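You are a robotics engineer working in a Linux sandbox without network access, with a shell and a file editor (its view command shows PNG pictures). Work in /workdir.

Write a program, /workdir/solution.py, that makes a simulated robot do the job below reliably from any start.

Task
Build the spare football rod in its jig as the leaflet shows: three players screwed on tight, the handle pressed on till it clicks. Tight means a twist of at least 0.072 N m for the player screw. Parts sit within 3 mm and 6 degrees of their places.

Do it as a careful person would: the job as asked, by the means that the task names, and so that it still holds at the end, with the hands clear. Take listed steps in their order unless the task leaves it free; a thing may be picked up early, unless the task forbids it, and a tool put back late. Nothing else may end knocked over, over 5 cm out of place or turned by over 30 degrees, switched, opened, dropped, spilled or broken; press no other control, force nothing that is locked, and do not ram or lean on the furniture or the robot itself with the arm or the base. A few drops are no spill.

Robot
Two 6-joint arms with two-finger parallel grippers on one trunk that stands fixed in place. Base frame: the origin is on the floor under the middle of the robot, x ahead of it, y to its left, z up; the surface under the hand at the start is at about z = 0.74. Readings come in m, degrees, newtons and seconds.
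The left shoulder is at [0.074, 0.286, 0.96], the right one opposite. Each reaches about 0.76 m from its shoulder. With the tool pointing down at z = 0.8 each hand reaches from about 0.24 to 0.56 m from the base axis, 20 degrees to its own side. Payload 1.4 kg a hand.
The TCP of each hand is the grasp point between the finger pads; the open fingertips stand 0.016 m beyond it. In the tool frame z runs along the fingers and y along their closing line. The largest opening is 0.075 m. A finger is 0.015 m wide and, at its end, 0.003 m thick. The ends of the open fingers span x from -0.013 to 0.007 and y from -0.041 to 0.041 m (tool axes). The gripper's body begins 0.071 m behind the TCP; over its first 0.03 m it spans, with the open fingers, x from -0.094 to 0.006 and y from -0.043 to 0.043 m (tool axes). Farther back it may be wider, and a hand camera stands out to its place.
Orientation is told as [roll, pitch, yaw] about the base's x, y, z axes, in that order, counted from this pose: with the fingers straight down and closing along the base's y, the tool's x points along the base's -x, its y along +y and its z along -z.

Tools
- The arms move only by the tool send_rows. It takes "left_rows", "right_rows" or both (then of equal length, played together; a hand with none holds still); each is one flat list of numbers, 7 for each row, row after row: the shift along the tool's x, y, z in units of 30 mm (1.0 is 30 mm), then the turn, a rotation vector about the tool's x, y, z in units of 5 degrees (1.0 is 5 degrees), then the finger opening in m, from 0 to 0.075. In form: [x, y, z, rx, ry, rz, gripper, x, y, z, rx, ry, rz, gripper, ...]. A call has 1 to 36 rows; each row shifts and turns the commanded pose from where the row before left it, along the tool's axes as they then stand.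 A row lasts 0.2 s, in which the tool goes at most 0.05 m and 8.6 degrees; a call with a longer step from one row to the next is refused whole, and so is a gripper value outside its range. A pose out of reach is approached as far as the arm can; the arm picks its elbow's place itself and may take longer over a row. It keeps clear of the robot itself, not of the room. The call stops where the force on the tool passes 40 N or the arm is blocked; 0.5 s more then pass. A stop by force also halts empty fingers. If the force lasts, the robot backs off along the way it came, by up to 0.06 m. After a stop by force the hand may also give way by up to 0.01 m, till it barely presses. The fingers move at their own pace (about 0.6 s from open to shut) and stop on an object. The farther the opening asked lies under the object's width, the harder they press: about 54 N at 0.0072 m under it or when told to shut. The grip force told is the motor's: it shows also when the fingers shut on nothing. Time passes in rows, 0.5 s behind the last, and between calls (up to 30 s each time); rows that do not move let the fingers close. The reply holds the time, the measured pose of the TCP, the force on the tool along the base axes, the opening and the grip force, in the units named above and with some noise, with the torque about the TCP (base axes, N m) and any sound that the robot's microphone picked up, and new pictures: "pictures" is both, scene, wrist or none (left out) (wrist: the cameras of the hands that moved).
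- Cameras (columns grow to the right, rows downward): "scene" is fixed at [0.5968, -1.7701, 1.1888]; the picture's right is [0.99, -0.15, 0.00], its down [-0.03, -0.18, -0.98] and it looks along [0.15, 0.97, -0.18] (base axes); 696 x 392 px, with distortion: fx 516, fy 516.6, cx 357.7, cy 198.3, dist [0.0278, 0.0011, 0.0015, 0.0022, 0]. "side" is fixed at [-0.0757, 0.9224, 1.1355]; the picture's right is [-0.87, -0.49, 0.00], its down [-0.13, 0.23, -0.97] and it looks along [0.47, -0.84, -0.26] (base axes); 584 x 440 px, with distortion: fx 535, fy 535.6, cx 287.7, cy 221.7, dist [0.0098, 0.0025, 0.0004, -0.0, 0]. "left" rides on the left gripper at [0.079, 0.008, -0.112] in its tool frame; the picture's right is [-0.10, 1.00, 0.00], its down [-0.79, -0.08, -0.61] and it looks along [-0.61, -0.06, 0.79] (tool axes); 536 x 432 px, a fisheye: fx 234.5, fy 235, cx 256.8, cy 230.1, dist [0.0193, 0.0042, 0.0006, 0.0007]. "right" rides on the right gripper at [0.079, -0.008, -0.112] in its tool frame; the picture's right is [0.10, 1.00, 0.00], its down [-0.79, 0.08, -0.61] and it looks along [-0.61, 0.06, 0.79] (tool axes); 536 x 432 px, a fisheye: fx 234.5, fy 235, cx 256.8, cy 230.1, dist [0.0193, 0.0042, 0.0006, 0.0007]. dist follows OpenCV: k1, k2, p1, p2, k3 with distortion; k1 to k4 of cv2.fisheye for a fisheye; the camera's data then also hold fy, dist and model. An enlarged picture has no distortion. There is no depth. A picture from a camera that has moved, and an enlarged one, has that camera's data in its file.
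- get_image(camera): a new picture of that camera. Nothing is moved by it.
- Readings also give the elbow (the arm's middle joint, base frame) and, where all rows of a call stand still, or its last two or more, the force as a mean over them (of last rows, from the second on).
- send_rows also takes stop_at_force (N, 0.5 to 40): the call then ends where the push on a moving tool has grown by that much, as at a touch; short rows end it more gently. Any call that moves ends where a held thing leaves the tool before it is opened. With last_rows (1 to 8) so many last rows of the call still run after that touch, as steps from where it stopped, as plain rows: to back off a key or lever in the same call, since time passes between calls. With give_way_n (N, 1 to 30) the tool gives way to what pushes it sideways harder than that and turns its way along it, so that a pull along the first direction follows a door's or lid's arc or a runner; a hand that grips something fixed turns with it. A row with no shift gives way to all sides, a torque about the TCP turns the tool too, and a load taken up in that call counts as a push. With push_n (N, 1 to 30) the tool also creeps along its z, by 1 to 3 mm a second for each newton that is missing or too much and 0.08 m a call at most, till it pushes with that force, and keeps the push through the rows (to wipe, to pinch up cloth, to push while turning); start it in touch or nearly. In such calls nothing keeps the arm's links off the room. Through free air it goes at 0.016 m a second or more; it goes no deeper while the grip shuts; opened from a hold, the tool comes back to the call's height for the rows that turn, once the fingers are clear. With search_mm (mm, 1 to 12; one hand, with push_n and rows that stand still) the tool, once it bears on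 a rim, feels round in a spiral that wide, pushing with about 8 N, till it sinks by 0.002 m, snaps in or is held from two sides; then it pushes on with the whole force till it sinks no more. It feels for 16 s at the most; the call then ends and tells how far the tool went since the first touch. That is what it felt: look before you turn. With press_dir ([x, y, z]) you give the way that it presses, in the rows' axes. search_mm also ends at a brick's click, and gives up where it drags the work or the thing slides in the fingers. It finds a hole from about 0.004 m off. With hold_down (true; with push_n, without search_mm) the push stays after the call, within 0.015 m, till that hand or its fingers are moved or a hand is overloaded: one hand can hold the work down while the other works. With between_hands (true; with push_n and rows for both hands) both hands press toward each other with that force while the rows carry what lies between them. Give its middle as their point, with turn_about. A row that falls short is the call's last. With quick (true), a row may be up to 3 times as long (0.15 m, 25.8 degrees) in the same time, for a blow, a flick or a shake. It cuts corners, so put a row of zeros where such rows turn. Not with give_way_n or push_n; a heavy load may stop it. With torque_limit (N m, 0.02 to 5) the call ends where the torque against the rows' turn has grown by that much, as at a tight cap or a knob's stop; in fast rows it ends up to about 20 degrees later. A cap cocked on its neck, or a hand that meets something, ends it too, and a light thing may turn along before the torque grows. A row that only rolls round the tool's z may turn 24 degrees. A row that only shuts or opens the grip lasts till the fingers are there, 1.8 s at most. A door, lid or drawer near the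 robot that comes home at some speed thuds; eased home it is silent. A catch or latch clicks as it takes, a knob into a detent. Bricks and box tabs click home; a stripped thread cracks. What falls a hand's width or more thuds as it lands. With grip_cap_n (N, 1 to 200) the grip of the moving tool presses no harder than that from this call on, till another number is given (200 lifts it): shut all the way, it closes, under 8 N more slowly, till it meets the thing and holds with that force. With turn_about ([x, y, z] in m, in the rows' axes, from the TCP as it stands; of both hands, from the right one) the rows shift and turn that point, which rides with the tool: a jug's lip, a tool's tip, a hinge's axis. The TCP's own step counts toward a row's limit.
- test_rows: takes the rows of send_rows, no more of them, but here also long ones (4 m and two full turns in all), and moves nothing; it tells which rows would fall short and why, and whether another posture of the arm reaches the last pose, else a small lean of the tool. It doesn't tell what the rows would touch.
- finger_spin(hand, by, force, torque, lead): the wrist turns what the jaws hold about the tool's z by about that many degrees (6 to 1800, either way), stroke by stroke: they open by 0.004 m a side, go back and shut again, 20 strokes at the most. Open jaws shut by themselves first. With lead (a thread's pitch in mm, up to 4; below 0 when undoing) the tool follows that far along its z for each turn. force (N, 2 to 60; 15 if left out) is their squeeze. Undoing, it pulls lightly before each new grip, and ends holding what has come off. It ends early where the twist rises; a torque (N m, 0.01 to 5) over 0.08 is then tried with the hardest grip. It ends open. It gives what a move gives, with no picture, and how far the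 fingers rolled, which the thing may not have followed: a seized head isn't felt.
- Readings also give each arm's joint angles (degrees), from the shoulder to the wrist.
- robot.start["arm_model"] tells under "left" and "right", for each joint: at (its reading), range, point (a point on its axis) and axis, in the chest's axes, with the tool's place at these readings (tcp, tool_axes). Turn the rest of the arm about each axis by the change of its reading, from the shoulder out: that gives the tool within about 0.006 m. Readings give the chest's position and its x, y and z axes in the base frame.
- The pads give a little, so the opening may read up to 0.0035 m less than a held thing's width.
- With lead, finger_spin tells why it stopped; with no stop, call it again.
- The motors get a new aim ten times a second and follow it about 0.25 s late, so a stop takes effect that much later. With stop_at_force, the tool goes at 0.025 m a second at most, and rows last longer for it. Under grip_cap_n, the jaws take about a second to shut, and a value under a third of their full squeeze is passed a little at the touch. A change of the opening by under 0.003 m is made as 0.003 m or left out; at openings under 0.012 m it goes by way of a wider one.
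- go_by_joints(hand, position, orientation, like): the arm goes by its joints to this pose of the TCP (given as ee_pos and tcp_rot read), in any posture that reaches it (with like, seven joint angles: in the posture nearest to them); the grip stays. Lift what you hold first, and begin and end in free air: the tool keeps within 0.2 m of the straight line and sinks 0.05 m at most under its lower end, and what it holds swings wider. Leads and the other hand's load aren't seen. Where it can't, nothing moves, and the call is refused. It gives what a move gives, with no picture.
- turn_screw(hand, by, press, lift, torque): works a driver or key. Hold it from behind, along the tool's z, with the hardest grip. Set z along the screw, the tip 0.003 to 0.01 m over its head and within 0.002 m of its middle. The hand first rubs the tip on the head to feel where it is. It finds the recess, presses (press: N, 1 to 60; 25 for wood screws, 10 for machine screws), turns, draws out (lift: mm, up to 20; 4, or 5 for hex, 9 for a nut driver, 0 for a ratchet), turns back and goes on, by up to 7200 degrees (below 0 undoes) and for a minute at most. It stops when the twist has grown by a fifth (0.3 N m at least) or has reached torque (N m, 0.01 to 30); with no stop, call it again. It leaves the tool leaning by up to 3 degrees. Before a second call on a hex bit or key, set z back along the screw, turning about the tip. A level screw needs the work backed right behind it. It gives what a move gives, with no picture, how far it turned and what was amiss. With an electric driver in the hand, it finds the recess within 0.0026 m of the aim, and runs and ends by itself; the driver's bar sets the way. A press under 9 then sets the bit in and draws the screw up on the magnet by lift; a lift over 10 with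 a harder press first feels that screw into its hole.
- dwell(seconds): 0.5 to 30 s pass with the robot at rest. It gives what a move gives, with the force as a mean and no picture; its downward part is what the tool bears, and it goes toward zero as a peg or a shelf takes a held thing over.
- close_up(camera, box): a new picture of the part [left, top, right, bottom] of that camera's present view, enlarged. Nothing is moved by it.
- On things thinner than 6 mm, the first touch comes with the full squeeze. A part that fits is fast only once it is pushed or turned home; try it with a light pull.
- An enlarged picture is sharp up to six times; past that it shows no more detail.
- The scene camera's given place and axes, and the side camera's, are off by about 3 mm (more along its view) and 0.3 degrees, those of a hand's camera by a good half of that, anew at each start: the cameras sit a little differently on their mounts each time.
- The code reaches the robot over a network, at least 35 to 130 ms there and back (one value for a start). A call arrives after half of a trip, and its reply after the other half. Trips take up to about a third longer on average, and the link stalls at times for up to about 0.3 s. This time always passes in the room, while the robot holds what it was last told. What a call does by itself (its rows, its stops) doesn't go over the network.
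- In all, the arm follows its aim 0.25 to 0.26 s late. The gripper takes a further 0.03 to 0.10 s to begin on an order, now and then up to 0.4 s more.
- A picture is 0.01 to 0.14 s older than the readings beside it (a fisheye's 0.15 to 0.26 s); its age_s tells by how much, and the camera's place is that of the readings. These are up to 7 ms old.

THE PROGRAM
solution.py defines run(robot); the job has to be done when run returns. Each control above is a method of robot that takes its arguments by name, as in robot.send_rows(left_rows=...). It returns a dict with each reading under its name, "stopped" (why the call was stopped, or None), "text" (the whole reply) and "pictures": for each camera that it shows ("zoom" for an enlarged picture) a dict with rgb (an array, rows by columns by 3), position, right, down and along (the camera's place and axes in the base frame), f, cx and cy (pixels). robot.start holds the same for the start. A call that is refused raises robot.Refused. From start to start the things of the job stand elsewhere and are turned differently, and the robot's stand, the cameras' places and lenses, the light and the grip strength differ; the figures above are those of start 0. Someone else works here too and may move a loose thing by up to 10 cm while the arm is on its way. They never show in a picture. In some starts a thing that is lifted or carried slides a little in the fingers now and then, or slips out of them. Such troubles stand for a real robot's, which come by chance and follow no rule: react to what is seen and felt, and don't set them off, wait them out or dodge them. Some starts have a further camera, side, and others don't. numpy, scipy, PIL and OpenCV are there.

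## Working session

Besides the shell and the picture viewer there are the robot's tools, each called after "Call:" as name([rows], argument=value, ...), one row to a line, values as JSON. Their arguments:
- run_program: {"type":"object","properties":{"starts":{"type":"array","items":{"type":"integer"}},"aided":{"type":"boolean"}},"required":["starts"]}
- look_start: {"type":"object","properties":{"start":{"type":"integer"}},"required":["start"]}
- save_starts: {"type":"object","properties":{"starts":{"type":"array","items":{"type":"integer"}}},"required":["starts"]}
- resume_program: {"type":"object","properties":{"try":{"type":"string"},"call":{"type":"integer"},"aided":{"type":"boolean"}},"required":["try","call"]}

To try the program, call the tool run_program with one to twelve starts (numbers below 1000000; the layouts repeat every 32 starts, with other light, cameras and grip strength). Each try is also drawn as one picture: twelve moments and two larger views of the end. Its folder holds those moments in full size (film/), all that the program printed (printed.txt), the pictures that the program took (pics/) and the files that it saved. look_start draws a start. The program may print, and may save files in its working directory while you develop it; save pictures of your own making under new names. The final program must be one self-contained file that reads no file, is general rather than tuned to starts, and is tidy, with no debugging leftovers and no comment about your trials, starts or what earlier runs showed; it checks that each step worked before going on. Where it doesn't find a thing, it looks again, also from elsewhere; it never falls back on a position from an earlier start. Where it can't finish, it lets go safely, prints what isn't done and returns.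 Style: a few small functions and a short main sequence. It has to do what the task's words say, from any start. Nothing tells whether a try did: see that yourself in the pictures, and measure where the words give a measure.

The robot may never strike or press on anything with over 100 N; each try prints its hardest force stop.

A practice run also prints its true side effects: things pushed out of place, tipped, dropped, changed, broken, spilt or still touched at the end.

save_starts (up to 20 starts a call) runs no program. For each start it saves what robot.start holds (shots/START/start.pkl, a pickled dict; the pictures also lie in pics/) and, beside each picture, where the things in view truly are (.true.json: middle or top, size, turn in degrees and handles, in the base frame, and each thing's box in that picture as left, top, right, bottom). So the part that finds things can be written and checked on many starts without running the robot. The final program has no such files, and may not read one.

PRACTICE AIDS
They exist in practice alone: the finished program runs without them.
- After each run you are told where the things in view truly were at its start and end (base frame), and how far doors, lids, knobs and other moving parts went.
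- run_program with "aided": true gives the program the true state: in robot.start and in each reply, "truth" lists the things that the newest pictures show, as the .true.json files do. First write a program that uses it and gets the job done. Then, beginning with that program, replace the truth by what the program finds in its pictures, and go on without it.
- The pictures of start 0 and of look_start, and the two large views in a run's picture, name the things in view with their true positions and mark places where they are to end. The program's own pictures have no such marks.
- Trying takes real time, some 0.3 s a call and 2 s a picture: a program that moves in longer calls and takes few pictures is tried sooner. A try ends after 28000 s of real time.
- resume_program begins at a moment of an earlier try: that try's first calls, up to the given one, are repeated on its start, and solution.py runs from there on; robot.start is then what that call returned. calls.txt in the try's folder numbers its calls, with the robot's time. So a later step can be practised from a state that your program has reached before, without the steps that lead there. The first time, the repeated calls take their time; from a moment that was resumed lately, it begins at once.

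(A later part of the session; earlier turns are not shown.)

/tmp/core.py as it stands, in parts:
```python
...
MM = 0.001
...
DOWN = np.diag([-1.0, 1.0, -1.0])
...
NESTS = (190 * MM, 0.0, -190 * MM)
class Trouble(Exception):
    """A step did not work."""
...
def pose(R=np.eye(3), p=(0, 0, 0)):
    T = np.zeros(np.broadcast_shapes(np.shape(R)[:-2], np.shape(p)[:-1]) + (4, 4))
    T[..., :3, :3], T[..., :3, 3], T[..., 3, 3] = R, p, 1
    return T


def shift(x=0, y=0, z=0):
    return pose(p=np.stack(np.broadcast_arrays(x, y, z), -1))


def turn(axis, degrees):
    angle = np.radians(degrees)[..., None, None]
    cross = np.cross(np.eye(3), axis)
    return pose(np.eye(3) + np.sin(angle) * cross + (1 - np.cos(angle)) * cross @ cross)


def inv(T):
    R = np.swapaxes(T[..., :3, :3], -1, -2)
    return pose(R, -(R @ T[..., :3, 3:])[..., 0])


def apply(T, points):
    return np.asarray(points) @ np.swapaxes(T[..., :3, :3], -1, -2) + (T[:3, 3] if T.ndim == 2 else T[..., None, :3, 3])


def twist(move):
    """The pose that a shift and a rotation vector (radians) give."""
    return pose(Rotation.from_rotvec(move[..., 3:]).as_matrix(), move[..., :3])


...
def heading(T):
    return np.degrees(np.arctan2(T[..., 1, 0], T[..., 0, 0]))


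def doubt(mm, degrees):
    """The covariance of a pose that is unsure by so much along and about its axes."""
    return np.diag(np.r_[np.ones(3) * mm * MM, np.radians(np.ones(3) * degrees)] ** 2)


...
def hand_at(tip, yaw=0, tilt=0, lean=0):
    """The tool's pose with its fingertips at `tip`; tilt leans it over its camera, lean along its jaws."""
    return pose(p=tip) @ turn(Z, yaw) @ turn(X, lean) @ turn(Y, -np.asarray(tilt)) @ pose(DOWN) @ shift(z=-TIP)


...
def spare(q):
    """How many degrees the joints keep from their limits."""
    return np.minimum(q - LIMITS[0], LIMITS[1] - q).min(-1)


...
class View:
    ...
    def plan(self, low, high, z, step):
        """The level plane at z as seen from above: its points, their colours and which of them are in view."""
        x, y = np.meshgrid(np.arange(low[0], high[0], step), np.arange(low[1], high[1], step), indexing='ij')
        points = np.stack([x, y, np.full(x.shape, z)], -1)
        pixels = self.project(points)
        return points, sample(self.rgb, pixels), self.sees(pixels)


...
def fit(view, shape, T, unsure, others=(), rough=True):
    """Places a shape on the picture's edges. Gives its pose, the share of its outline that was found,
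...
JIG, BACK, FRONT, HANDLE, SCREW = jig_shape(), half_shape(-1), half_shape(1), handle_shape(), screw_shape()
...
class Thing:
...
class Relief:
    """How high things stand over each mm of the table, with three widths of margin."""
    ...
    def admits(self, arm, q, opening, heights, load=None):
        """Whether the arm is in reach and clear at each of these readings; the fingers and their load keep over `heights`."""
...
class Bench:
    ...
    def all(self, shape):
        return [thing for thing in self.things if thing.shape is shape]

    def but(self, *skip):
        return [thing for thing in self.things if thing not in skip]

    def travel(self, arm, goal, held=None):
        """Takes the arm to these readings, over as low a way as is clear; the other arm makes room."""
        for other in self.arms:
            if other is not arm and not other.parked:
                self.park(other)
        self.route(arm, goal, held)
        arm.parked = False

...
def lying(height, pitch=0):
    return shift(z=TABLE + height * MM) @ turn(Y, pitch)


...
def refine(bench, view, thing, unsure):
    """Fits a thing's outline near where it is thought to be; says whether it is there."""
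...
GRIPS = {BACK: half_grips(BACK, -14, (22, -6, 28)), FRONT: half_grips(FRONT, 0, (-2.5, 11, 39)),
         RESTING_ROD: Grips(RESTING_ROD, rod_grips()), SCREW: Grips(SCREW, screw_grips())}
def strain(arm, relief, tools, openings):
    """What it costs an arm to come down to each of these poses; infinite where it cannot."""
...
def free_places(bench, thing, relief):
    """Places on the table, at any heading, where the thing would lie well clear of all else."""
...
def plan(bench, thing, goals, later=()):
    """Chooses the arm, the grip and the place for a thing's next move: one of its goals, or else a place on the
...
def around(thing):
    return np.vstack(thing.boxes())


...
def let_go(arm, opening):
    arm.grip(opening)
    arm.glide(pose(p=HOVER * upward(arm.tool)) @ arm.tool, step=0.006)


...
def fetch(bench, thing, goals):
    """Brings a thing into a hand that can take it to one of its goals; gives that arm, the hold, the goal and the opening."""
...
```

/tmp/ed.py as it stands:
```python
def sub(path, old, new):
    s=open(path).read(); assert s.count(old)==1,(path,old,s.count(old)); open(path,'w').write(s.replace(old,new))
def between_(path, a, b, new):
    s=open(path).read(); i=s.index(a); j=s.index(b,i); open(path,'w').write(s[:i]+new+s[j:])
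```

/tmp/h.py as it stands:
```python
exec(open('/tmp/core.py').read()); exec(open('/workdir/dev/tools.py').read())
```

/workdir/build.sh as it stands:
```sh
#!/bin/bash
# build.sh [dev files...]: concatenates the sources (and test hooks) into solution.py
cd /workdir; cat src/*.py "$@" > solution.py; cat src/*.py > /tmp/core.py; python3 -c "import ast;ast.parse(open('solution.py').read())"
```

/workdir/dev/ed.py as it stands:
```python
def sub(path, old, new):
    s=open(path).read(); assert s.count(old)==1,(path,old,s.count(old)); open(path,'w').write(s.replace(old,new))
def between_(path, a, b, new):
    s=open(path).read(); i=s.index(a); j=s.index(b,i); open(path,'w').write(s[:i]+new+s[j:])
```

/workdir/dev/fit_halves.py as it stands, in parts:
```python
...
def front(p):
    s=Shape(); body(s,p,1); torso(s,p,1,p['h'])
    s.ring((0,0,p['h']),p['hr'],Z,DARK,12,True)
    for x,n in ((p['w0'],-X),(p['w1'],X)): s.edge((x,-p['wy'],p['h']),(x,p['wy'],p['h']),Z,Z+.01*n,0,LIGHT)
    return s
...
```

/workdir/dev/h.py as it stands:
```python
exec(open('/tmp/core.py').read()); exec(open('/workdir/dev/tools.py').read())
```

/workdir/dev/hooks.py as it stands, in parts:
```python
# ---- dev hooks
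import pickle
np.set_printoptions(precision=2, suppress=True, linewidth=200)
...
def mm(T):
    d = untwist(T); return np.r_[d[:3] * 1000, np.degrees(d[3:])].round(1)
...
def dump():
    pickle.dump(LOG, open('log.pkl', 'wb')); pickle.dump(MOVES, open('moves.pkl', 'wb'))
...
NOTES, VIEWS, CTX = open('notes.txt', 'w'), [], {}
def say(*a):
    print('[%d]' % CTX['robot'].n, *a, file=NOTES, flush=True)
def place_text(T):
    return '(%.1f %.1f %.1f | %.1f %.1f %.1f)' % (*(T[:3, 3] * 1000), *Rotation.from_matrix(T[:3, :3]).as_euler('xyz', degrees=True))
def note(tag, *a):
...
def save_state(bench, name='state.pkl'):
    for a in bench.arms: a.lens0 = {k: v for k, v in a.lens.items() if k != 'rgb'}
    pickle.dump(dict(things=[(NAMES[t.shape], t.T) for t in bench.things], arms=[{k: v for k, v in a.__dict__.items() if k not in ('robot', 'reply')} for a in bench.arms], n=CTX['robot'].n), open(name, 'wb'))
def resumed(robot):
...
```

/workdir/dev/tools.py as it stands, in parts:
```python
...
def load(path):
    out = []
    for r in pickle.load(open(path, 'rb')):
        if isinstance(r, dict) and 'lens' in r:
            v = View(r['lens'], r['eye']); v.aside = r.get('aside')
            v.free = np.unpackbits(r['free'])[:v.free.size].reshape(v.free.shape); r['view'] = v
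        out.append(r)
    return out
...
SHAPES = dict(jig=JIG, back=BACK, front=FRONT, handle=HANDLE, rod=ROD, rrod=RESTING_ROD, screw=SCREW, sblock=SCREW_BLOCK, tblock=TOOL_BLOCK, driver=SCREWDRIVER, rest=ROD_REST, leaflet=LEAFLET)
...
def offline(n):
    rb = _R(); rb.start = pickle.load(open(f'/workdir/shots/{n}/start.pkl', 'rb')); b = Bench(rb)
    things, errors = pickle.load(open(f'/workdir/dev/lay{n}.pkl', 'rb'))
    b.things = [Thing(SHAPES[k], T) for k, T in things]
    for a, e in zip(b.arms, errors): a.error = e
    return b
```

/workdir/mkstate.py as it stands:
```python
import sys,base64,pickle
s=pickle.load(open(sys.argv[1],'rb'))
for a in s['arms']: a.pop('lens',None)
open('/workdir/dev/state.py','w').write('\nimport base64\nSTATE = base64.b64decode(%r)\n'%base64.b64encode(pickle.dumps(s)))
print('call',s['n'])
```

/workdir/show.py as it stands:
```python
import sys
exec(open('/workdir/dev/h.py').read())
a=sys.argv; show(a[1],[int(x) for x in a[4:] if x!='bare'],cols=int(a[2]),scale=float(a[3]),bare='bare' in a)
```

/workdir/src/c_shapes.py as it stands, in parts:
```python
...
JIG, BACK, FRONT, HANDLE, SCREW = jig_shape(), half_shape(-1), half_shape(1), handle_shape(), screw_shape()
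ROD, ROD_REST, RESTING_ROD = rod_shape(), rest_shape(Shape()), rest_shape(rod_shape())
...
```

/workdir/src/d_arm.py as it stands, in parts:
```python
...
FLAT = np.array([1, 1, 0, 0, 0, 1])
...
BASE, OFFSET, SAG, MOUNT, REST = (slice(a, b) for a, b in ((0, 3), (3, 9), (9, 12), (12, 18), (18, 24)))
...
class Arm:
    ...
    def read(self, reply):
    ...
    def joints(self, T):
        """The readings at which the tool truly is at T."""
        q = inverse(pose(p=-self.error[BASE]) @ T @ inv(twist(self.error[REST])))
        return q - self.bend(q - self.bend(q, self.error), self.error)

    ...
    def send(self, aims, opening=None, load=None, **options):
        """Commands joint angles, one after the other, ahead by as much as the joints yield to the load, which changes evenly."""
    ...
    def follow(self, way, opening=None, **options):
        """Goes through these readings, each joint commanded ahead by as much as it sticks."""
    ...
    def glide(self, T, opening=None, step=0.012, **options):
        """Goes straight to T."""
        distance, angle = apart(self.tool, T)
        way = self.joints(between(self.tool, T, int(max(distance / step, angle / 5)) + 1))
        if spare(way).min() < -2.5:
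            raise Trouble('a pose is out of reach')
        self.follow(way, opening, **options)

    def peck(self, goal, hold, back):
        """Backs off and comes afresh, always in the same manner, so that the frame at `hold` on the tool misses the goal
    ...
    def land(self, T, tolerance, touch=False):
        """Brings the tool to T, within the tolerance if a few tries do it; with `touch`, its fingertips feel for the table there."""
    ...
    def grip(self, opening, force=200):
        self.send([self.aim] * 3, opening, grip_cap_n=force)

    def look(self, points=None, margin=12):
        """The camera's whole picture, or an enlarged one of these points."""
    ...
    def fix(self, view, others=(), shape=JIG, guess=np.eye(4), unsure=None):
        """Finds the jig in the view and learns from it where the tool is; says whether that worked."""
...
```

View /workdir/start0/pics/000_scene.png

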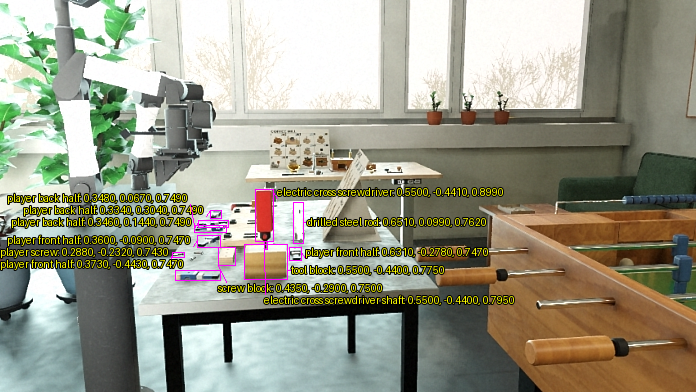

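```bash
cd /workdir; python3 mkstate.py runs/022_start10/state.pkl; cat > /tmp/t2.py <<'EOF'
exec(open('/workdir/dev/h.py').read())
import time
s=pickle.load(open('/workdir/runs/022_start10/state.pkl','rb'))
b=offline(10)
b.things=[Thing(SHAPES[n],T) for n,T in s['things']]
for a,d in zip(b.arms,s['arms']): a.error=d['error']
def pt(T): return '(%.0f %.0f | %.0f %.0f %.0f)'%(*(T[:2,3]*1000),*Rotation.from_matrix(T[:3,:3]).as_euler('xyz',degrees=True))
g=GRIPS[SCREW]; print(len(g.poses), g.fine.sum())
print([a.error[BASE] for a in b.arms])
for t in b.all(SCREW):
    t.T=shift(*t.T[:2,3])@turn(Z,heading(t.T))@lying(4.8,4.35)
    rel=Relief(b.but(t))
    for arm in b.arms:
        c=strain(arm,rel,t.T@g.poses,g.openings)
        print(pt(t.T),arm.hand,np.isfinite(c).sum(),c[g.fine], arm.joints(t.T@g.poses[0]).round())
rel=Relief([t for t in b.things if t.shape is not SCREW])
for y in NESTS:
    goals=shift(0,y,.036)@turn(Z,np.arange(-180,180,30.))@turn(Y,90)
    for arm in b.arms:
        print(y,arm.hand,strain(arm,rel,goals@g.poses[0],g.openings[0]), spare(arm.joints(goals@g.poses[0])).round())
print(goals[6]@g.poses[0])
EOF
./build.sh; python3 /tmp/t2.py
```

```text
call 471
584 8
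[array([-0.471,  0.213,  0.169]), array([-0.473, -0.388,  0.173])]
(-203 -282 | 0 4 64) left 120 [inf inf inf inf inf inf inf inf] [-71.  92.  13.  98.  25.  39.]
(-203 -282 | 0 4 64) right 312 [inf inf inf inf inf inf inf inf] [ -4.  28. 156. -24.  33. 117.]
(73 -204 | 0 4 -104) left 0 [inf inf inf inf inf inf inf inf] [ -27.   92.   13.   63.  -33. -105.]
(73 -204 | 0 4 -104) right 4 [inf inf inf inf inf inf inf inf] [ 28.  91.  15.  95. -24. -41.]
(-44 -408 | 0 4 168) left 0 [inf inf inf inf inf inf inf inf] [-50.  92.  13. 101. -19. -32.]
(-44 -408 | 0 4 168) right 127 [inf inf inf inf inf inf inf inf] [ -5.  92.  15. 104.   5.   6.]
0.19 left [0.    0.    0.      inf   inf   inf   inf   inf   inf 3.398 0.    0.   ] [ 36.  44.  34.  -1. -35. -51. -64. -47. -33.   8.  39.  42.]
0.19 right [inf inf inf inf inf inf inf inf inf inf inf inf] [-13. -13. -13. -13. -13. -13. -32. -53. -60. -42. -22. -13.]
0.0 left [ 0.  0. inf inf inf inf inf inf inf  0.  0.  0.] [ 53.  38.  -7. -30. -45. -62. -52. -35. -17.  36.  53.  48.]
0.0 right [ 0.  0.  0.  0. inf inf inf inf inf inf inf inf] [ 38.  55.  52.  21. -13. -24. -42. -59. -54. -35. -15. -13.]
-0.19 left [0.      inf   inf   inf   inf   inf   inf   inf   inf 0.772 0.    0.   ] [ 30. -15. -18. -36. -54. -59. -41. -25. -15.  15.  47.  50.]
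-0.19 right [0.   0.   0.   0.    inf  inf  inf  inf  inf  inf 4.13 0.  ] [ 50.  46.  49.  33. -16. -34. -52. -62. -45. -27.  11.  41.]
[[ 0.634 -0.    -0.773  0.012]
 [-0.    -1.    -0.    -0.19 ]
 [-0.773  0.    -0.634  0.038]
 [ 0.     0.     0.     1.   ]]
```

```bash
cd /workdir; cat >> /tmp/t2.py <<'EOF'
print('----')
t=b.all(SCREW)[0]
rel=Relief(b.but(t)); places=free_places(b,t,rel); print(len(places))
for arm in b.arms:
  for n in np.flatnonzero(g.fine)[::2]:
    c=strain(arm,rel,places@g.poses[n],g.openings[n]); ok=np.isfinite(c)
    print(arm.hand,n,ok.sum(),(c<1).sum(), (spare(arm.joints(places@g.poses[n]))>10).sum())
    if n==0:
        for p in places[c<1][::15]: print('   ',pt(p),arm.joints(p@g.poses[n]).round())
for s,y in zip(sorted(b.all(SCREW),key=lambda t:-t.T[1,3]),NESTS):
    goals=shift(0,y,.036)@turn(Z,np.arange(120,241,15.))@turn(Y,90)
    t0=time.time()
    try:
        arm,k,place,d=plan(b,s,goals); gg=GRIPS[SCREW].poses[k]
        print(arm.hand,pt(s.T),pt(gg@inv(pose(DOWN))),pt(place),d,arm.joints(s.T@gg).round(),arm.joints(place@gg).round(),'%.1fs'%(time.time()-t0))
    except Trouble as e: print(pt(s.T),e)
EOF
python3 /tmp/t2.py | sed -n '/----/,$p'
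```

```text
----
1856
left 0 236 196 411
    (-192 -200 | 0 4 30) [-71.  76.  45.  63.  36.  77.]
    (-142 -80 | 0 4 30) [-59.  54.  93.  30.  36.  91.]
    (-192 10 | 0 4 60) [-56.  52.  98.  45.  32.  59.]
    (-142 40 | 0 4 60) [-48.  52.  97.  40.  35.  69.]
    (-167 100 | 0 4 -90) [  3.  39. 126.  15. -33. -86.]
    (-142 160 | 0 4 60) [-33.  40. 125.  15.  36.  87.]
    (-192 220 | 0 4 -60) [ 29.  32. 143.   3. -34. -90.]
    (-167 250 | 0 4 -120) [ 22.  58.  86.  63. -19. -32.]
    (-142 280 | 0 4 -90) [ 31.  53.  96.  49. -28. -54.]
    (-192 340 | 0 4 -120) [ 35.  63.  76.  71. -13. -21.]
    (-192 370 | 0 4 -90) [ 46.  58.  87.  60. -22. -38.]
    (-192 400 | 0 4 120) [ 12.  47. 109.  34.  35.  68.]
    (-192 430 | 0 4 120) [ 16.  47. 108.  32.  35.  74.]
    (-17 430 | 0 4 -60) [ 40.  78.  42.  64. -33. -77.]
left 2 243 199 439
left 4 224 182 380
left 6 313 262 489
right 0 232 199 380
    (-192 -530 | 0 4 30) [-51.  33. 140.  -3.  36. 101.]
    (-117 -530 | 0 4 -90) [ -2.  44. 114.  17. -34. -91.]
    (-142 -500 | 0 4 60) [-41.  44. 113.  26.  36.  78.]
    (-167 -470 | 0 4 60) [-39.  39. 125.  19.  36.  79.]
    (-192 -440 | 0 4 120) [-26.  55.  93.  59.  20.  30.]
    (-192 -410 | 0 4 -60) [ 23.  30. 148.  -7. -33. -98.]
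    (-192 -380 | 0 4 -60) [ 30.  32. 143.   1. -34. -90.]
    (-192 -350 | 0 4 -90) [ 31.  44. 115.  37. -28. -53.]
    (-167 -320 | 0 4 90) [-12.  40. 123.  21.  35.  76.]
    (-142 -290 | 0 4 -60) [ 39.  43. 116.  23. -33. -79.]
    (-192 -230 | 0 4 -30) [ 53.  34. 137.   0. -33. -97.]
    (-142 -200 | 0 4 -30) [  50.   40.  123.    5.  -33. -102.]
    (-192 -110 | 0 4 -30) [ 64.  48. 105.  26. -34. -84.]
    (-142 -20 | 0 4 -30) [ 63.  67.  65.  47. -34. -85.]
right 2 295 253 410
right 4 226 193 352
right 6 338 304 454
right (73 -204 | 0 4 -104) (15 -2 | -5 -25 92) (-142 10 | 0 4 30) False [ 19.  68.  48.  37. -12.  31.] [ 46.  68.  48.  52.  25. -72.] 0.2s
right (-203 -282 | 0 4 64) (1 0 | 0 -4 0) (-192 -260 | 0 4 -60) False [ 27.  30. 122.  24.   1. -37.] [ 16.  29. 124.  23.   1.  77.] 0.5s
right (-44 -408 | 0 4 168) (15 0 | -4 0 90) (-117 -380 | 0 4 -60) False [-8. 44. 97. 35.  1. 94.] [  2.  42.  99.  34.   1. -27.] 0.4s
```

```bash
cd /workdir; python3 show.py 022_start10 3 0.8 25 26 27 34 36 38 bare
```

```text
(no output)
```

View /tmp/a.png

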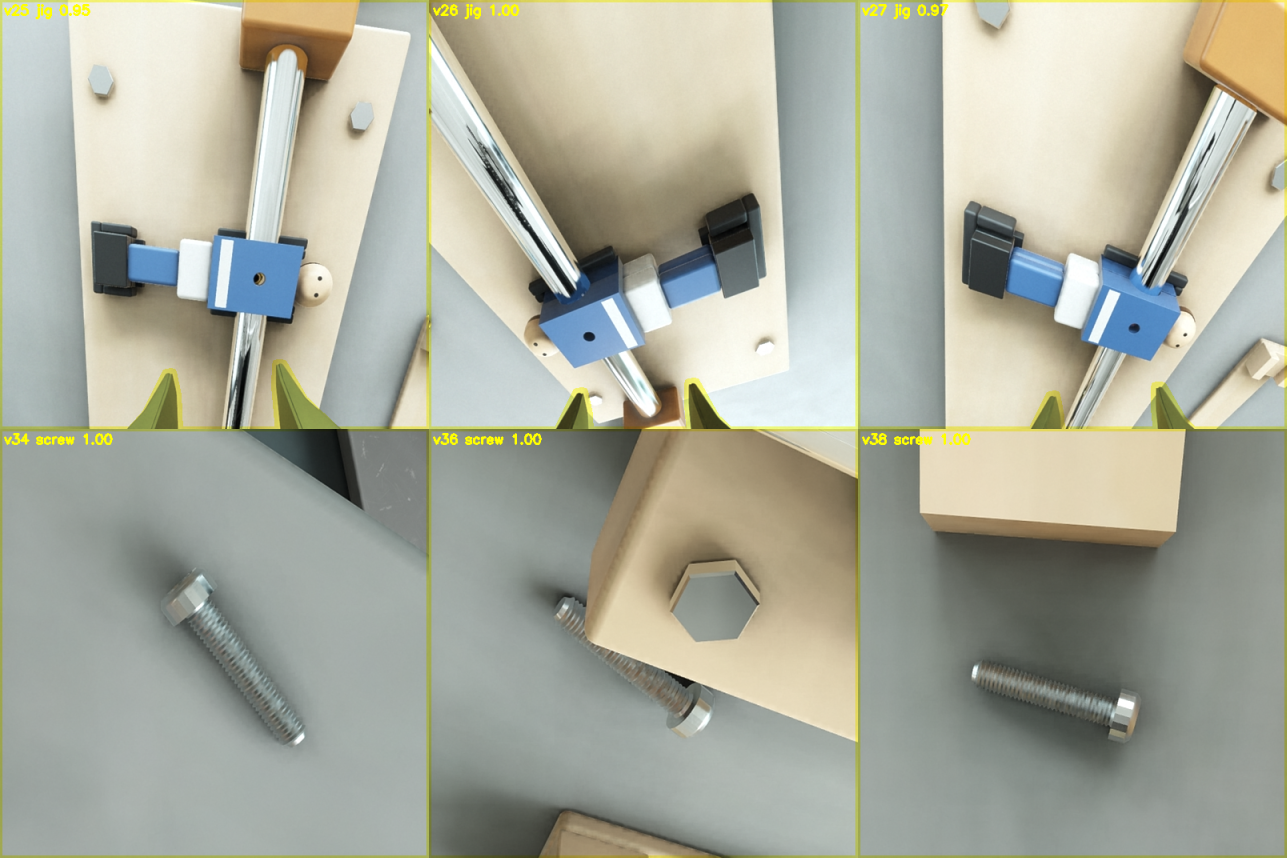

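```bash
cd /workdir; grep ORBIT runs/018_start10/notes.txt | head -30; cat show.py
```

```text
[81] ORBIT empty 0 18
[84] ORBIT empty 0 19
[87] ORBIT empty 0 20
[90] ORBIT empty 0 21
[93] ORBIT empty 0 22
[96] ORBIT empty 0 23
[186] ORBIT full 0.19 48
[189] ORBIT full 0.19 49
[192] ORBIT full 0.19 50
[195] ORBIT full 0.19 51
[198] ORBIT full 0.19 52
[201] ORBIT full 0.19 53
[204] ORBIT full 0.0 54
[207] ORBIT full 0.0 55
[210] ORBIT full 0.0 56
[213] ORBIT full 0.0 57
[216] ORBIT full 0.0 58
[219] ORBIT full 0.0 59
[224] ORBIT full -0.19 60
[227] ORBIT full -0.19 61
[230] ORBIT full -0.19 62
[233] ORBIT full -0.19 63
[236] ORBIT full -0.19 64
[239] ORBIT full -0.19 65
import sys
exec(open('/workdir/dev/h.py').read())
a=sys.argv; show(a[1],[int(x) for x in a[4:] if x!='bare'],cols=int(a[2]),scale=float(a[3]),bare='bare' in a)
```

```bash
cd /workdir; python3 show.py 018_start10 2 1 54 57 bare
```

```text
(no output)
```

View /tmp/a.png

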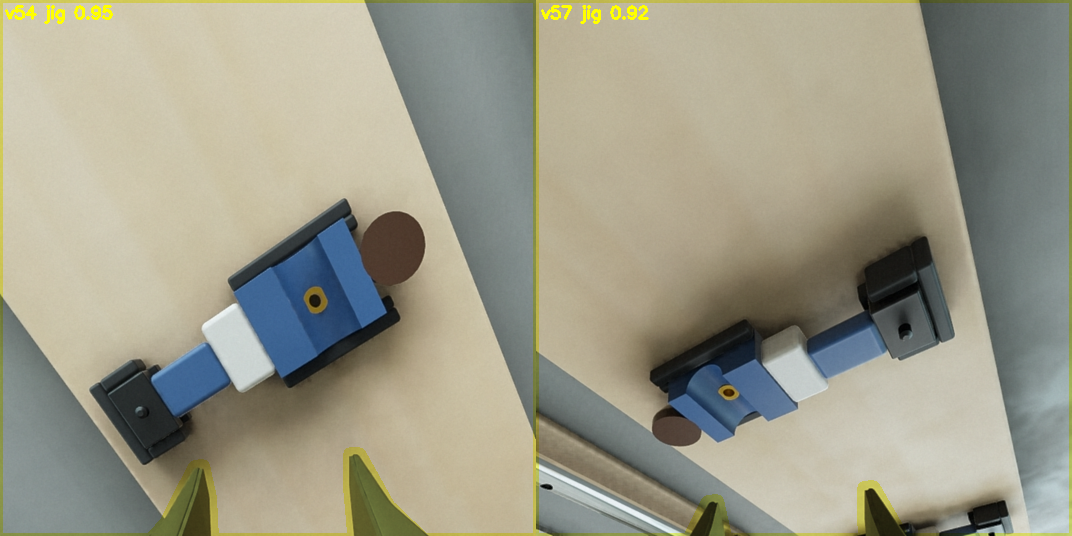

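```bash
cd /workdir
cat >> src/h_build.py <<'EOF'


def enter(bench, arm, screw, hold, front, goal):
    """Sets a held screw's tip down by its hole again and again, each time with a better aim, till it sinks in."""
    mouth, miss = pose(p=apply(goal, 31 * MM * X)), np.zeros(6)
    tip = hold @ inv(goal) @ mouth
    bench.travel(arm, arm.joints(shift(z=0.015) @ goal @ inv(hold)), screw)
    for n in range(24):
        view = arm.look(np.vstack([around(front), apply(arm.tool @ hold, np.zeros((1, 3)))]))
        screw.T = arm.tool @ hold
        refine(bench, view, screw, doubt((1.5, 0.7, 0.5), (0.1, 1, 2)))
        hold = inv(arm.tool) @ screw.T
        arm.fix(view, bench.but(bench.things[0]))
        screw.T = arm.tool @ hold
        seen = Thing(FRONT, front.T)
        T, share, _ = fit(view, FRONT, front.T, doubt(1, 0.5), [screw])
        note('refine', view, front, T, share)
        point, eye = apply(front.T @ inv(T) @ screw.T, 31 * MM * X), apply(front.T @ inv(T), view.eye[:3, 3])
        touch = point + (point - eye) * (mouth[2, 3] - point[2]) / (point - eye)[2]
        note('tip', ((point - mouth[:3, 3]) / MM).round(1), ((touch - mouth[:3, 3]) / MM).round(1), 'hold', place_text(hold))
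        tip[:3, 3] = apply(inv(arm.tool), touch if n > 1 else point)
        gone = arm.peck(mouth @ twist(-miss * FLAT) @ shift(z=(3 if n == 0 else -6) * MM), tip, 16 * MM * Z)
        miss += max(0.6 / (1 + n / 2), 0.3) * (gone - miss)
        off = apply(inv(mouth) @ arm.tool @ tip, np.zeros(3))
        note('peck', n, (off / MM).round(1), 'miss', (miss * 1000)[:3].round(1))
        if off[2] < -3 * MM:
            return hold, tip
    raise Trouble('it did not go in')
EOF
cat > dev/e17.py <<'EOF'

def run(robot):
    bench = resumed(robot); robot = CTX['robot']
    try:
        for t in bench.all(SCREW): t.T = shift(*t.T[:2, 3]) @ turn(Z, heading(t.T)) @ lying(4.8, 4.35)
        screw = min(bench.all(SCREW), key=lambda t: t.T[1, 3]); front = min(bench.all(FRONT), key=lambda t: t.T[1, 3])
        goals = front.T @ shift(z=.033) @ turn(Z, np.arange(120, 241, 15.)) @ turn(Y, 90)
        arm, hold, goal, opening = fetch(bench, screw, goals)
        say('width', arm.width, place_text(hold))
        hold, tip = enter(bench, arm, screw, hold, front, shift(z=.012) @ goal)
        view = arm.look(around(front)); note('refine', view, front, front.T, 1)
        mouth = front.T @ shift(z=.014)
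        arm.glide(shift(z=-.006) @ arm.tool, step=.002)
        say('deep', mm(inv(mouth) @ arm.tool @ tip))
        view = arm.look(around(front)); note('refine', view, front, front.T, 1)
        arm.grip(.02)
        view = arm.look(around(front)); note('refine', view, front, front.T, 1)
        let_go(arm, .02)
        view = arm.look(around(front)); note('refine', view, front, front.T, 1)
        save_state(bench)
    finally:
        dump()
EOF
./build.sh dev/hooks.py dev/state.py dev/e17.py
```

```text
(no output)
```

Call:
resume_program(try="022_start10", call=471, aided=true)

```text
start 10: the program ran to its end; ended at 836 s after 52 calls; force stops 0; side effects: none; picture: runs/023_start10/film.png
truly, at the start (base frame, m): drilled steel rod middle [0.674, 0.071, 0.762], turned 91.0 degrees; player back half middle [0.467, 0.413, 0.749], turned -75.0 degrees; player front half middle [0.383, -0.037, 0.747], turned -143.0 degrees; player back half middle [0.417, 0.281, 0.749], turned 17.0 degrees; player front half middle [0.405, -0.215, 0.747], turned -6.0 degrees; player back half middle [0.406, 0.089, 0.749], turned -151.0 degrees; player front half middle [0.468, -0.379, 0.747], turned 116.0 degrees; player screw middle [0.617, -0.13, 0.743], turned -178.0 degrees; player screw middle [0.488, -0.316, 0.743], turned -121.0 degrees; player screw middle [0.35, -0.177, 0.743], turned 140.0 degrees; rod handle middle [0.601, -0.274, 0.756], turned -93.0 degrees; screw block middle [0.485, -0.24, 0.75], turned -90.0 degrees; electric cross screwdriver middle [0.6, -0.391, 0.899], turned 0.0 degrees; way bar (green end pushed in: it drives in; red: o middle [0.6, -0.396, 0.848], slid to 0.005 (shut -0.005, open 0.005); electric cross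 screwdriver shaft middle [0.6, -0.39, 0.795], turned to -0.0 degrees (shut 0.0, open 360.0); tool block middle [0.6, -0.39, 0.775], turned 0.0 degrees
truly, at the end (base frame, m): drilled steel rod middle [0.545, 0.06, 0.784], turned 4.0 degrees; player back half middle [0.525, 0.28, 0.779], turned -90.0 degrees; player front half middle [0.524, 0.28, 0.791], turned -90.0 degrees; player back half middle [0.525, 0.09, 0.779], turned -90.0 degrees; player front half middle [0.525, 0.091, 0.791], turned -90.0 degrees; player back half middle [0.525, -0.1, 0.779], turned -90.0 degrees; player front half middle [0.525, -0.099, 0.791], turned -90.0 degrees; player screw middle [0.545, -0.1, 0.791], turned 156.0 degrees; player screw middle [0.35, -0.177, 0.743], turned 140.0 degrees; rod handle middle [0.601, -0.274, 0.756], turned -93.0 degrees; screw block middle [0.485, -0.24, 0.75], turned -90.0 degrees; rod rest middle [0.673, 0.071, 0.751], turned -90.0 degrees; electric cross screwdriver shaft middle [0.6, -0.39, 0.795], turned to -0.0 degrees (shut 0.0, open 360.0); way bar (green end pushed in: it drives in; red: o middle [0.6, -0.396, 0.848], slid to 0.005 (shut -0.005, open 0.005); electric cross screwdriver middle [0.6, -0.391, 0.899], turned 0.0 degrees; tool block middle [0.6, -0.39, 0.775], turned 0.0 degrees
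truly, parts that move: way bar (green end pushed in: it drives in; red: o slides from -5 (shut) to 5 (open) mm: 5 at the start, 5 to 5 on the way, 5 at the end; electric cross screwdriver shaft turns from 0 (shut) to 360 (open) degrees: -0 at the start, -0 to -0 on the way, -0 at the end
solution.py:1210: UserWarning: Gimbal lock detected. Setting third angle to zero since it is not possible to uniquely determine all angles.
  note('plan', arm, thing, n, place, direct)
```

```bash
cd /workdir; cat runs/023_start10/notes.txt; sed -i 's/^import pickle$/import pickle, warnings; warnings.simplefilter("ignore")/' dev/hooks.py
```

```text
[474] v0 near screw 0.87 (-44.0 -410.0 -39.2 | 0.0 4.3 168.0) moved [-0.4  2.  -0.   0.   0.   0. ]
[474] PLAN right screw (-44.0 -410.0 -39.2 | 0.0 4.3 168.0) grip (14.6 0.0 12.3 | -4.3 0.0 90.0) 0.047 to (-117.0 -380.0 -39.2 | 0.0 4.3 -60.0) False
[478] v1 near screw 0.88 (-45.0 -411.5 -39.2 | 0.0 4.3 164.0) moved [ 0.7  1.7  0.1  0.3  0.  -4. ]
[480] v2 near screw 0.86 (-44.5 -411.5 -39.2 | 0.0 4.3 164.0) moved [-0.5 -0.1 -0.   0.   0.   0. ]
[483] grip off [0.2 0.9 3.1 0.1 0.4 0. ] q [-9. 44. 97. 34.  2. 97.]
[496] v3 near screw 0.83 (-118.0 -381.0 -39.2 | 0.0 4.4 -56.0) moved [ 0.4 -1.4  0.  -0.3  0.   4. ]
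[496] PLAN right screw (-118.0 -381.0 -39.2 | 0.0 4.4 -56.0) grip (-1.7 0.0 11.7 | 0.0 39.3 180.0) 0.021 to (0.0 -190.0 33.0 | -135.0 90.0 0.0) True
[500] v4 near screw 0.87 (-117.5 -377.5 -39.2 | -0.0 4.4 -52.0) moved [-2.6  2.4 -0.2 -0.3  0.   4. ]
[502] v5 near screw 0.94 (-115.5 -376.5 -39.2 | 0.0 4.4 -56.0) moved [ 0.4  2.2  0.   0.3  0.  -4. ]
[505] grip off [-1.6 -0.6  0.4 -0.2  0.7 -0.1] q [  24.   38.  130.    1.  -34. -102.]
[508] width 0.0075 (-5.3 0.0 10.5 | 180.0 -40.1 -0.0)
[511] v6 refine screw 0.88 (-0.0 -189.2 57.4 | -119.1 85.3 15.9) moved [ 1.8 -0.  -0.7 -0.   2.4 -4. ]
[511] v6 fix jig 0.95 (-1.7 -1.4 -0.9 | 0.0 0.4 -0.1) moved [-1.7 -1.4 -0.9  0.   0.4 -0.1]
[511] v6 refine front 0.81 (0.5 -189.6 -0.0 | -0.0 -0.0 0.1) moved [ 0.5  0.4 -0.  -0.  -0.   0.1]
[511] tip [ 3.7  2.3 13.5] [ 36.5 -27.2   0. ] hold (-4.4 0.0 12.2 | 176.4 -42.3 5.5)
[512] peck 0 [-0.2  0.8  3.8] miss [-0.1  0.5  0.5]
[513] v7 refine screw 0.94 (-2.0 -189.7 48.5 | -121.3 84.8 13.8) moved [ 0.1 -0.  -0.2 -0.   0.5 -0.2]
[513] v7 fix jig 0.98 (0.6 0.1 0.8 | 0.3 0.0 -0.1) moved [ 0.6  0.1  0.8  0.3  0.  -0.1]
[513] v7 refine front 0.80 (0.8 -189.7 0.0 | 0.0 -0.1 0.2) moved [ 0.8  0.3  0.   0.  -0.1  0.2]
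[513] tip [-0.2  0.6  3.6] [ 8.4 -7.   0. ] hold (-4.5 0.1 12.4 | 176.2 -42.9 5.7)
[514] peck 1 [-1.   0.5 -6. ] miss [-0.5  0.7  0.3]
[515] v8 refine front 1.00 (0.0 -190.0 0.0 | 0.0 0.0 0.0) moved [0. 0. 0. 0. 0. 0.]
[516] deep [ -1.1   0.3 -10.6   0.2   0.1   0.2]
[517] v9 refine front 1.00 (0.0 -190.0 0.0 | 0.0 0.0 0.0) moved [0. 0. 0. 0. 0. 0.]
[519] v10 refine front 1.00 (0.0 -190.0 0.0 | 0.0 0.0 0.0) moved [0. 0. 0. 0. 0. 0.]
[523] v11 refine front 1.00 (0.0 -190.0 0.0 | 0.0 0.0 0.0) moved [0. 0. 0. 0. 0. 0.]
```

```bash
cd /workdir; python3 show.py 023_start10 3 0.8 5 6 7 8 9 11
```

```text
(no output)
```

View /tmp/a.png

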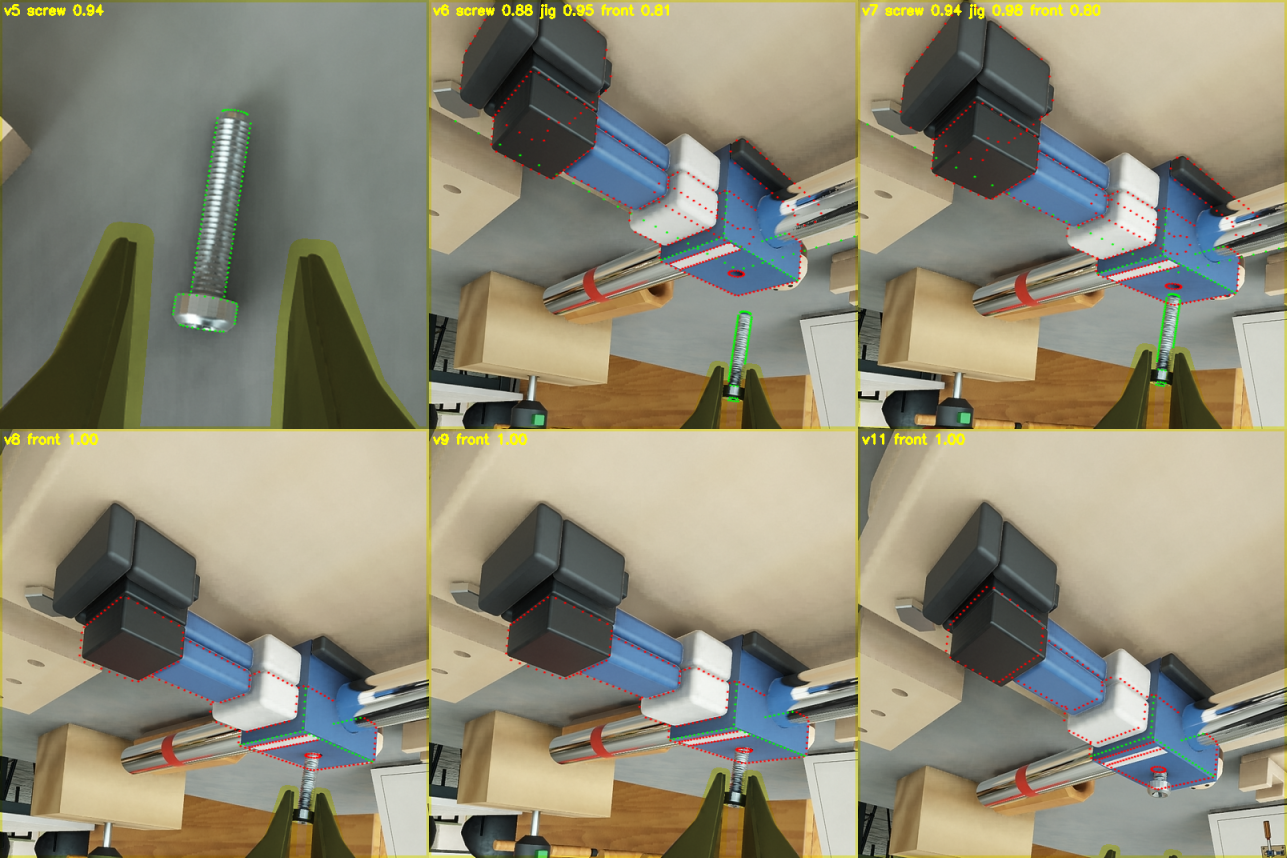

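```bash
cd /workdir; python3 mkstate.py runs/023_start10/state.pkl; cat >> src/h_build.py <<'EOF'


def on_head(place, yaw, tilt):
    """The tool's pose with the lower corners of its fingertips at the middle of a screw's head."""
    return hand_at(place, yaw, tilt) @ shift(x=-np.minimum(tilt / 6, 3.5) * MM)


def plan_stroke(bench, place):
    """The arm, the tilt and the headings, clockwise, of the longest stroke that can be made round an upright screw."""
    relief, yaws, best = Relief(bench.things), np.arange(150, -151, -5.0), []
    for arm, tilt in itertools.product(bench.arms, range(10, 41, 5)):
        q = np.array([arm.joints(on_head(place + z * Z, yaws, tilt)) for z in (3 * MM, 25 * MM)])
        fine = (relief.admits(arm, q, 20 * MM, relief.tight - 0.01) & (spare(q) > 9)).all(0)
        ends = np.flatnonzero(np.diff(np.r_[0, fine, 0])).reshape(-1, 2)
        best += [(min(b - a, 31) - tilt / 3, arm, tilt, yaws[a + max(b - a - 31, 0) // 2:b][:31]) for a, b in ends]
    if not best:
        raise Trouble('no hand can turn it')
    return max(best, key=lambda b: b[0])[1:]


def head_height(bench, arm, screw, front):
    """Looks at an upright screw and the jig; gives how far the head stands over the player."""
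    view = arm.look(np.vstack([around(front), apply(front.T, 0.03 * Z)]))
    arm.fix(view, bench.but(bench.things[0]))
    T, share, _ = fit(view, FRONT, front.T, doubt(1, 0.5), [screw])
    note('refine', view, front, T, share)
    guess = T @ inv(front.T) @ screw.T
    seen, share, _ = fit(view, SCREW, guess, doubt((2, 0.15, 0.15), (0.1, 0.5, 0.5)), [Thing(FRONT, T), Thing(COLLAR, T)])
    note('refine', view, screw, seen, share)
    screw.T = screw.T @ shift(x=(inv(guess) @ seen)[0, 3])
    return screw.T[2, 3] - 18 * MM
EOF
cat >> src/c_shapes.py <<'EOF'
EOF
python3 - <<'EOF'
exec(open('/workdir/dev/ed.py').read())
sub('/workdir/src/h_build.py',", [Thing(FRONT, T), Thing(COLLAR, T)])",", [Thing(FRONT, T), Thing(BACK, T), Thing(ROD, turn(Z, 90))])")
EOF
cat > dev/e18.py <<'EOF'

def run(robot):
    bench = resumed(robot); robot = CTX['robot']
    try:
        front = min(bench.all(FRONT), key=lambda t: t.T[1, 3]); screw = min(bench.all(SCREW), key=lambda t: abs(t.T[0, 3]))
        screw.T = front.T @ shift(z=.023) @ turn(Y, 90)
        place = apply(front.T, .014 * Z)
        arm, tilt, yaws = plan_stroke(bench, place)
        say(arm.hand, tilt, yaws[0], yaws[-1], arm.joints(on_head(place, yaws[::5], tilt)).round())
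        bench.travel(arm, arm.joints(on_head(place + .025 * Z, yaws[0], tilt)))
        arm.grip(.02)
        forces = [15] * 20 + [25, 25, 35, 35, 54, 54]
        for n, force in enumerate(forces):
            gap = head_height(bench, arm, screw, front)
            grip = place + max(gap - .001, .001) * Z
            arm.land(on_head(grip, yaws[0], tilt), 1.2 * MM)
            off = mm(inv(on_head(grip, yaws[0], tilt)) @ arm.tool)
            arm.send([arm.aim] * 6, 0, grip_cap_n=force)
            w0 = arm.width; t0 = arm.reply[arm.hand + '_torque']
            arm.follow(arm.joints(on_head(grip, yaws[1:], tilt)))
            r = arm.reply
            say('STROKE', n, force, 'gap %.2f' % (gap * 1000), off[:3], 'w', w0, arm.width, r[arm.hand + '_grip_force'], 'F', r[arm.hand + '_force'], 'T', t0, r[arm.hand + '_torque'], 'lag', arm.aim - arm.q, mm(inv(on_head(grip, yaws[-1], tilt)) @ arm.tool)[:3])
            if n in (0, 19) or 'heard' in r['text'] or 'sound' in r['text']: say(r['text'])
            arm.grip(.02)
            arm.follow(arm.joints(on_head(grip + .012 * Z, yaws[::-2], tilt)))
        save_state(bench)
    finally:
        dump()
EOF
./build.sh dev/hooks.py dev/state.py dev/e18.py
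```

```text
call 523
```

Call:
resume_program(try="023_start10", call=523, aided=true)

```text
start 10: the program ran to its end; ended at 1449 s after 200 calls; force stops 0; side effects: none; picture: runs/024_start10/film.png
truly, at the start (base frame, m): drilled steel rod middle [0.674, 0.071, 0.762], turned 91.0 degrees; player back half middle [0.467, 0.413, 0.749], turned -75.0 degrees; player front half middle [0.383, -0.037, 0.747], turned -143.0 degrees; player back half middle [0.417, 0.281, 0.749], turned 17.0 degrees; player front half middle [0.405, -0.215, 0.747], turned -6.0 degrees; player back half middle [0.406, 0.089, 0.749], turned -151.0 degrees; player front half middle [0.468, -0.379, 0.747], turned 116.0 degrees; player screw middle [0.617, -0.13, 0.743], turned -178.0 degrees; player screw middle [0.488, -0.316, 0.743], turned -121.0 degrees; player screw middle [0.35, -0.177, 0.743], turned 140.0 degrees; rod handle middle [0.601, -0.274, 0.756], turned -93.0 degrees; screw block middle [0.485, -0.24, 0.75], turned -90.0 degrees; electric cross screwdriver middle [0.6, -0.391, 0.899], turned 0.0 degrees; way bar (green end pushed in: it drives in; red: o middle [0.6, -0.396, 0.848], slid to 0.005 (shut -0.005, open 0.005); electric cross screwdriver shaft middle [0.6, -0.39, 0.795], turned to -0.0 degrees (shut 0.0, open 360.0); tool block middle [0.6, -0.39, 0.775], turned 0.0 degrees
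truly, at the end (base frame, m): drilled steel rod middle [0.545, 0.06, 0.784], turned 4.0 degrees; player back half middle [0.525, 0.28, 0.779], turned -90.0 degrees; player front half middle [0.524, 0.28, 0.791], turned -90.0 degrees; player back half middle [0.525, 0.09, 0.779], turned -90.0 degrees; player front half middle [0.525, 0.091, 0.791], turned -90.0 degrees; player back half middle [0.525, -0.1, 0.779], turned -91.0 degrees; player front half middle [0.525, -0.1, 0.791], turned -90.0 degrees; player screw middle [0.617, -0.13, 0.743], turned -178.0 degrees; player screw middle [0.545, -0.1, 0.786], turned -81.0 degrees; player screw middle [0.35, -0.177, 0.743], turned 140.0 degrees; rod handle middle [0.601, -0.274, 0.756], turned -93.0 degrees; screw block middle [0.485, -0.24, 0.75], turned -90.0 degrees; rod rest middle [0.673, 0.071, 0.751], turned -90.0 degrees; electric cross screwdriver shaft middle [0.6, -0.39, 0.795], turned to -0.0 degrees (shut 0.0, open 360.0); tool block middle [0.6, -0.39, 0.775], turned 0.0 degrees; way bar (green end pushed in: it drives in; red: o middle [0.6, -0.396, 0.848], slid to 0.005 (shut -0.005, open 0.005)
truly, parts that move: way bar (green end pushed in: it drives in; red: o slides from -5 (shut) to 5 (open) mm: 5 at the start, 5 to 5 on the way, 5 at the end; electric cross screwdriver shaft turns from 0 (shut) to 360 (open) degrees: -0 at the start, -0 to -0 on the way, -0 at the end
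```

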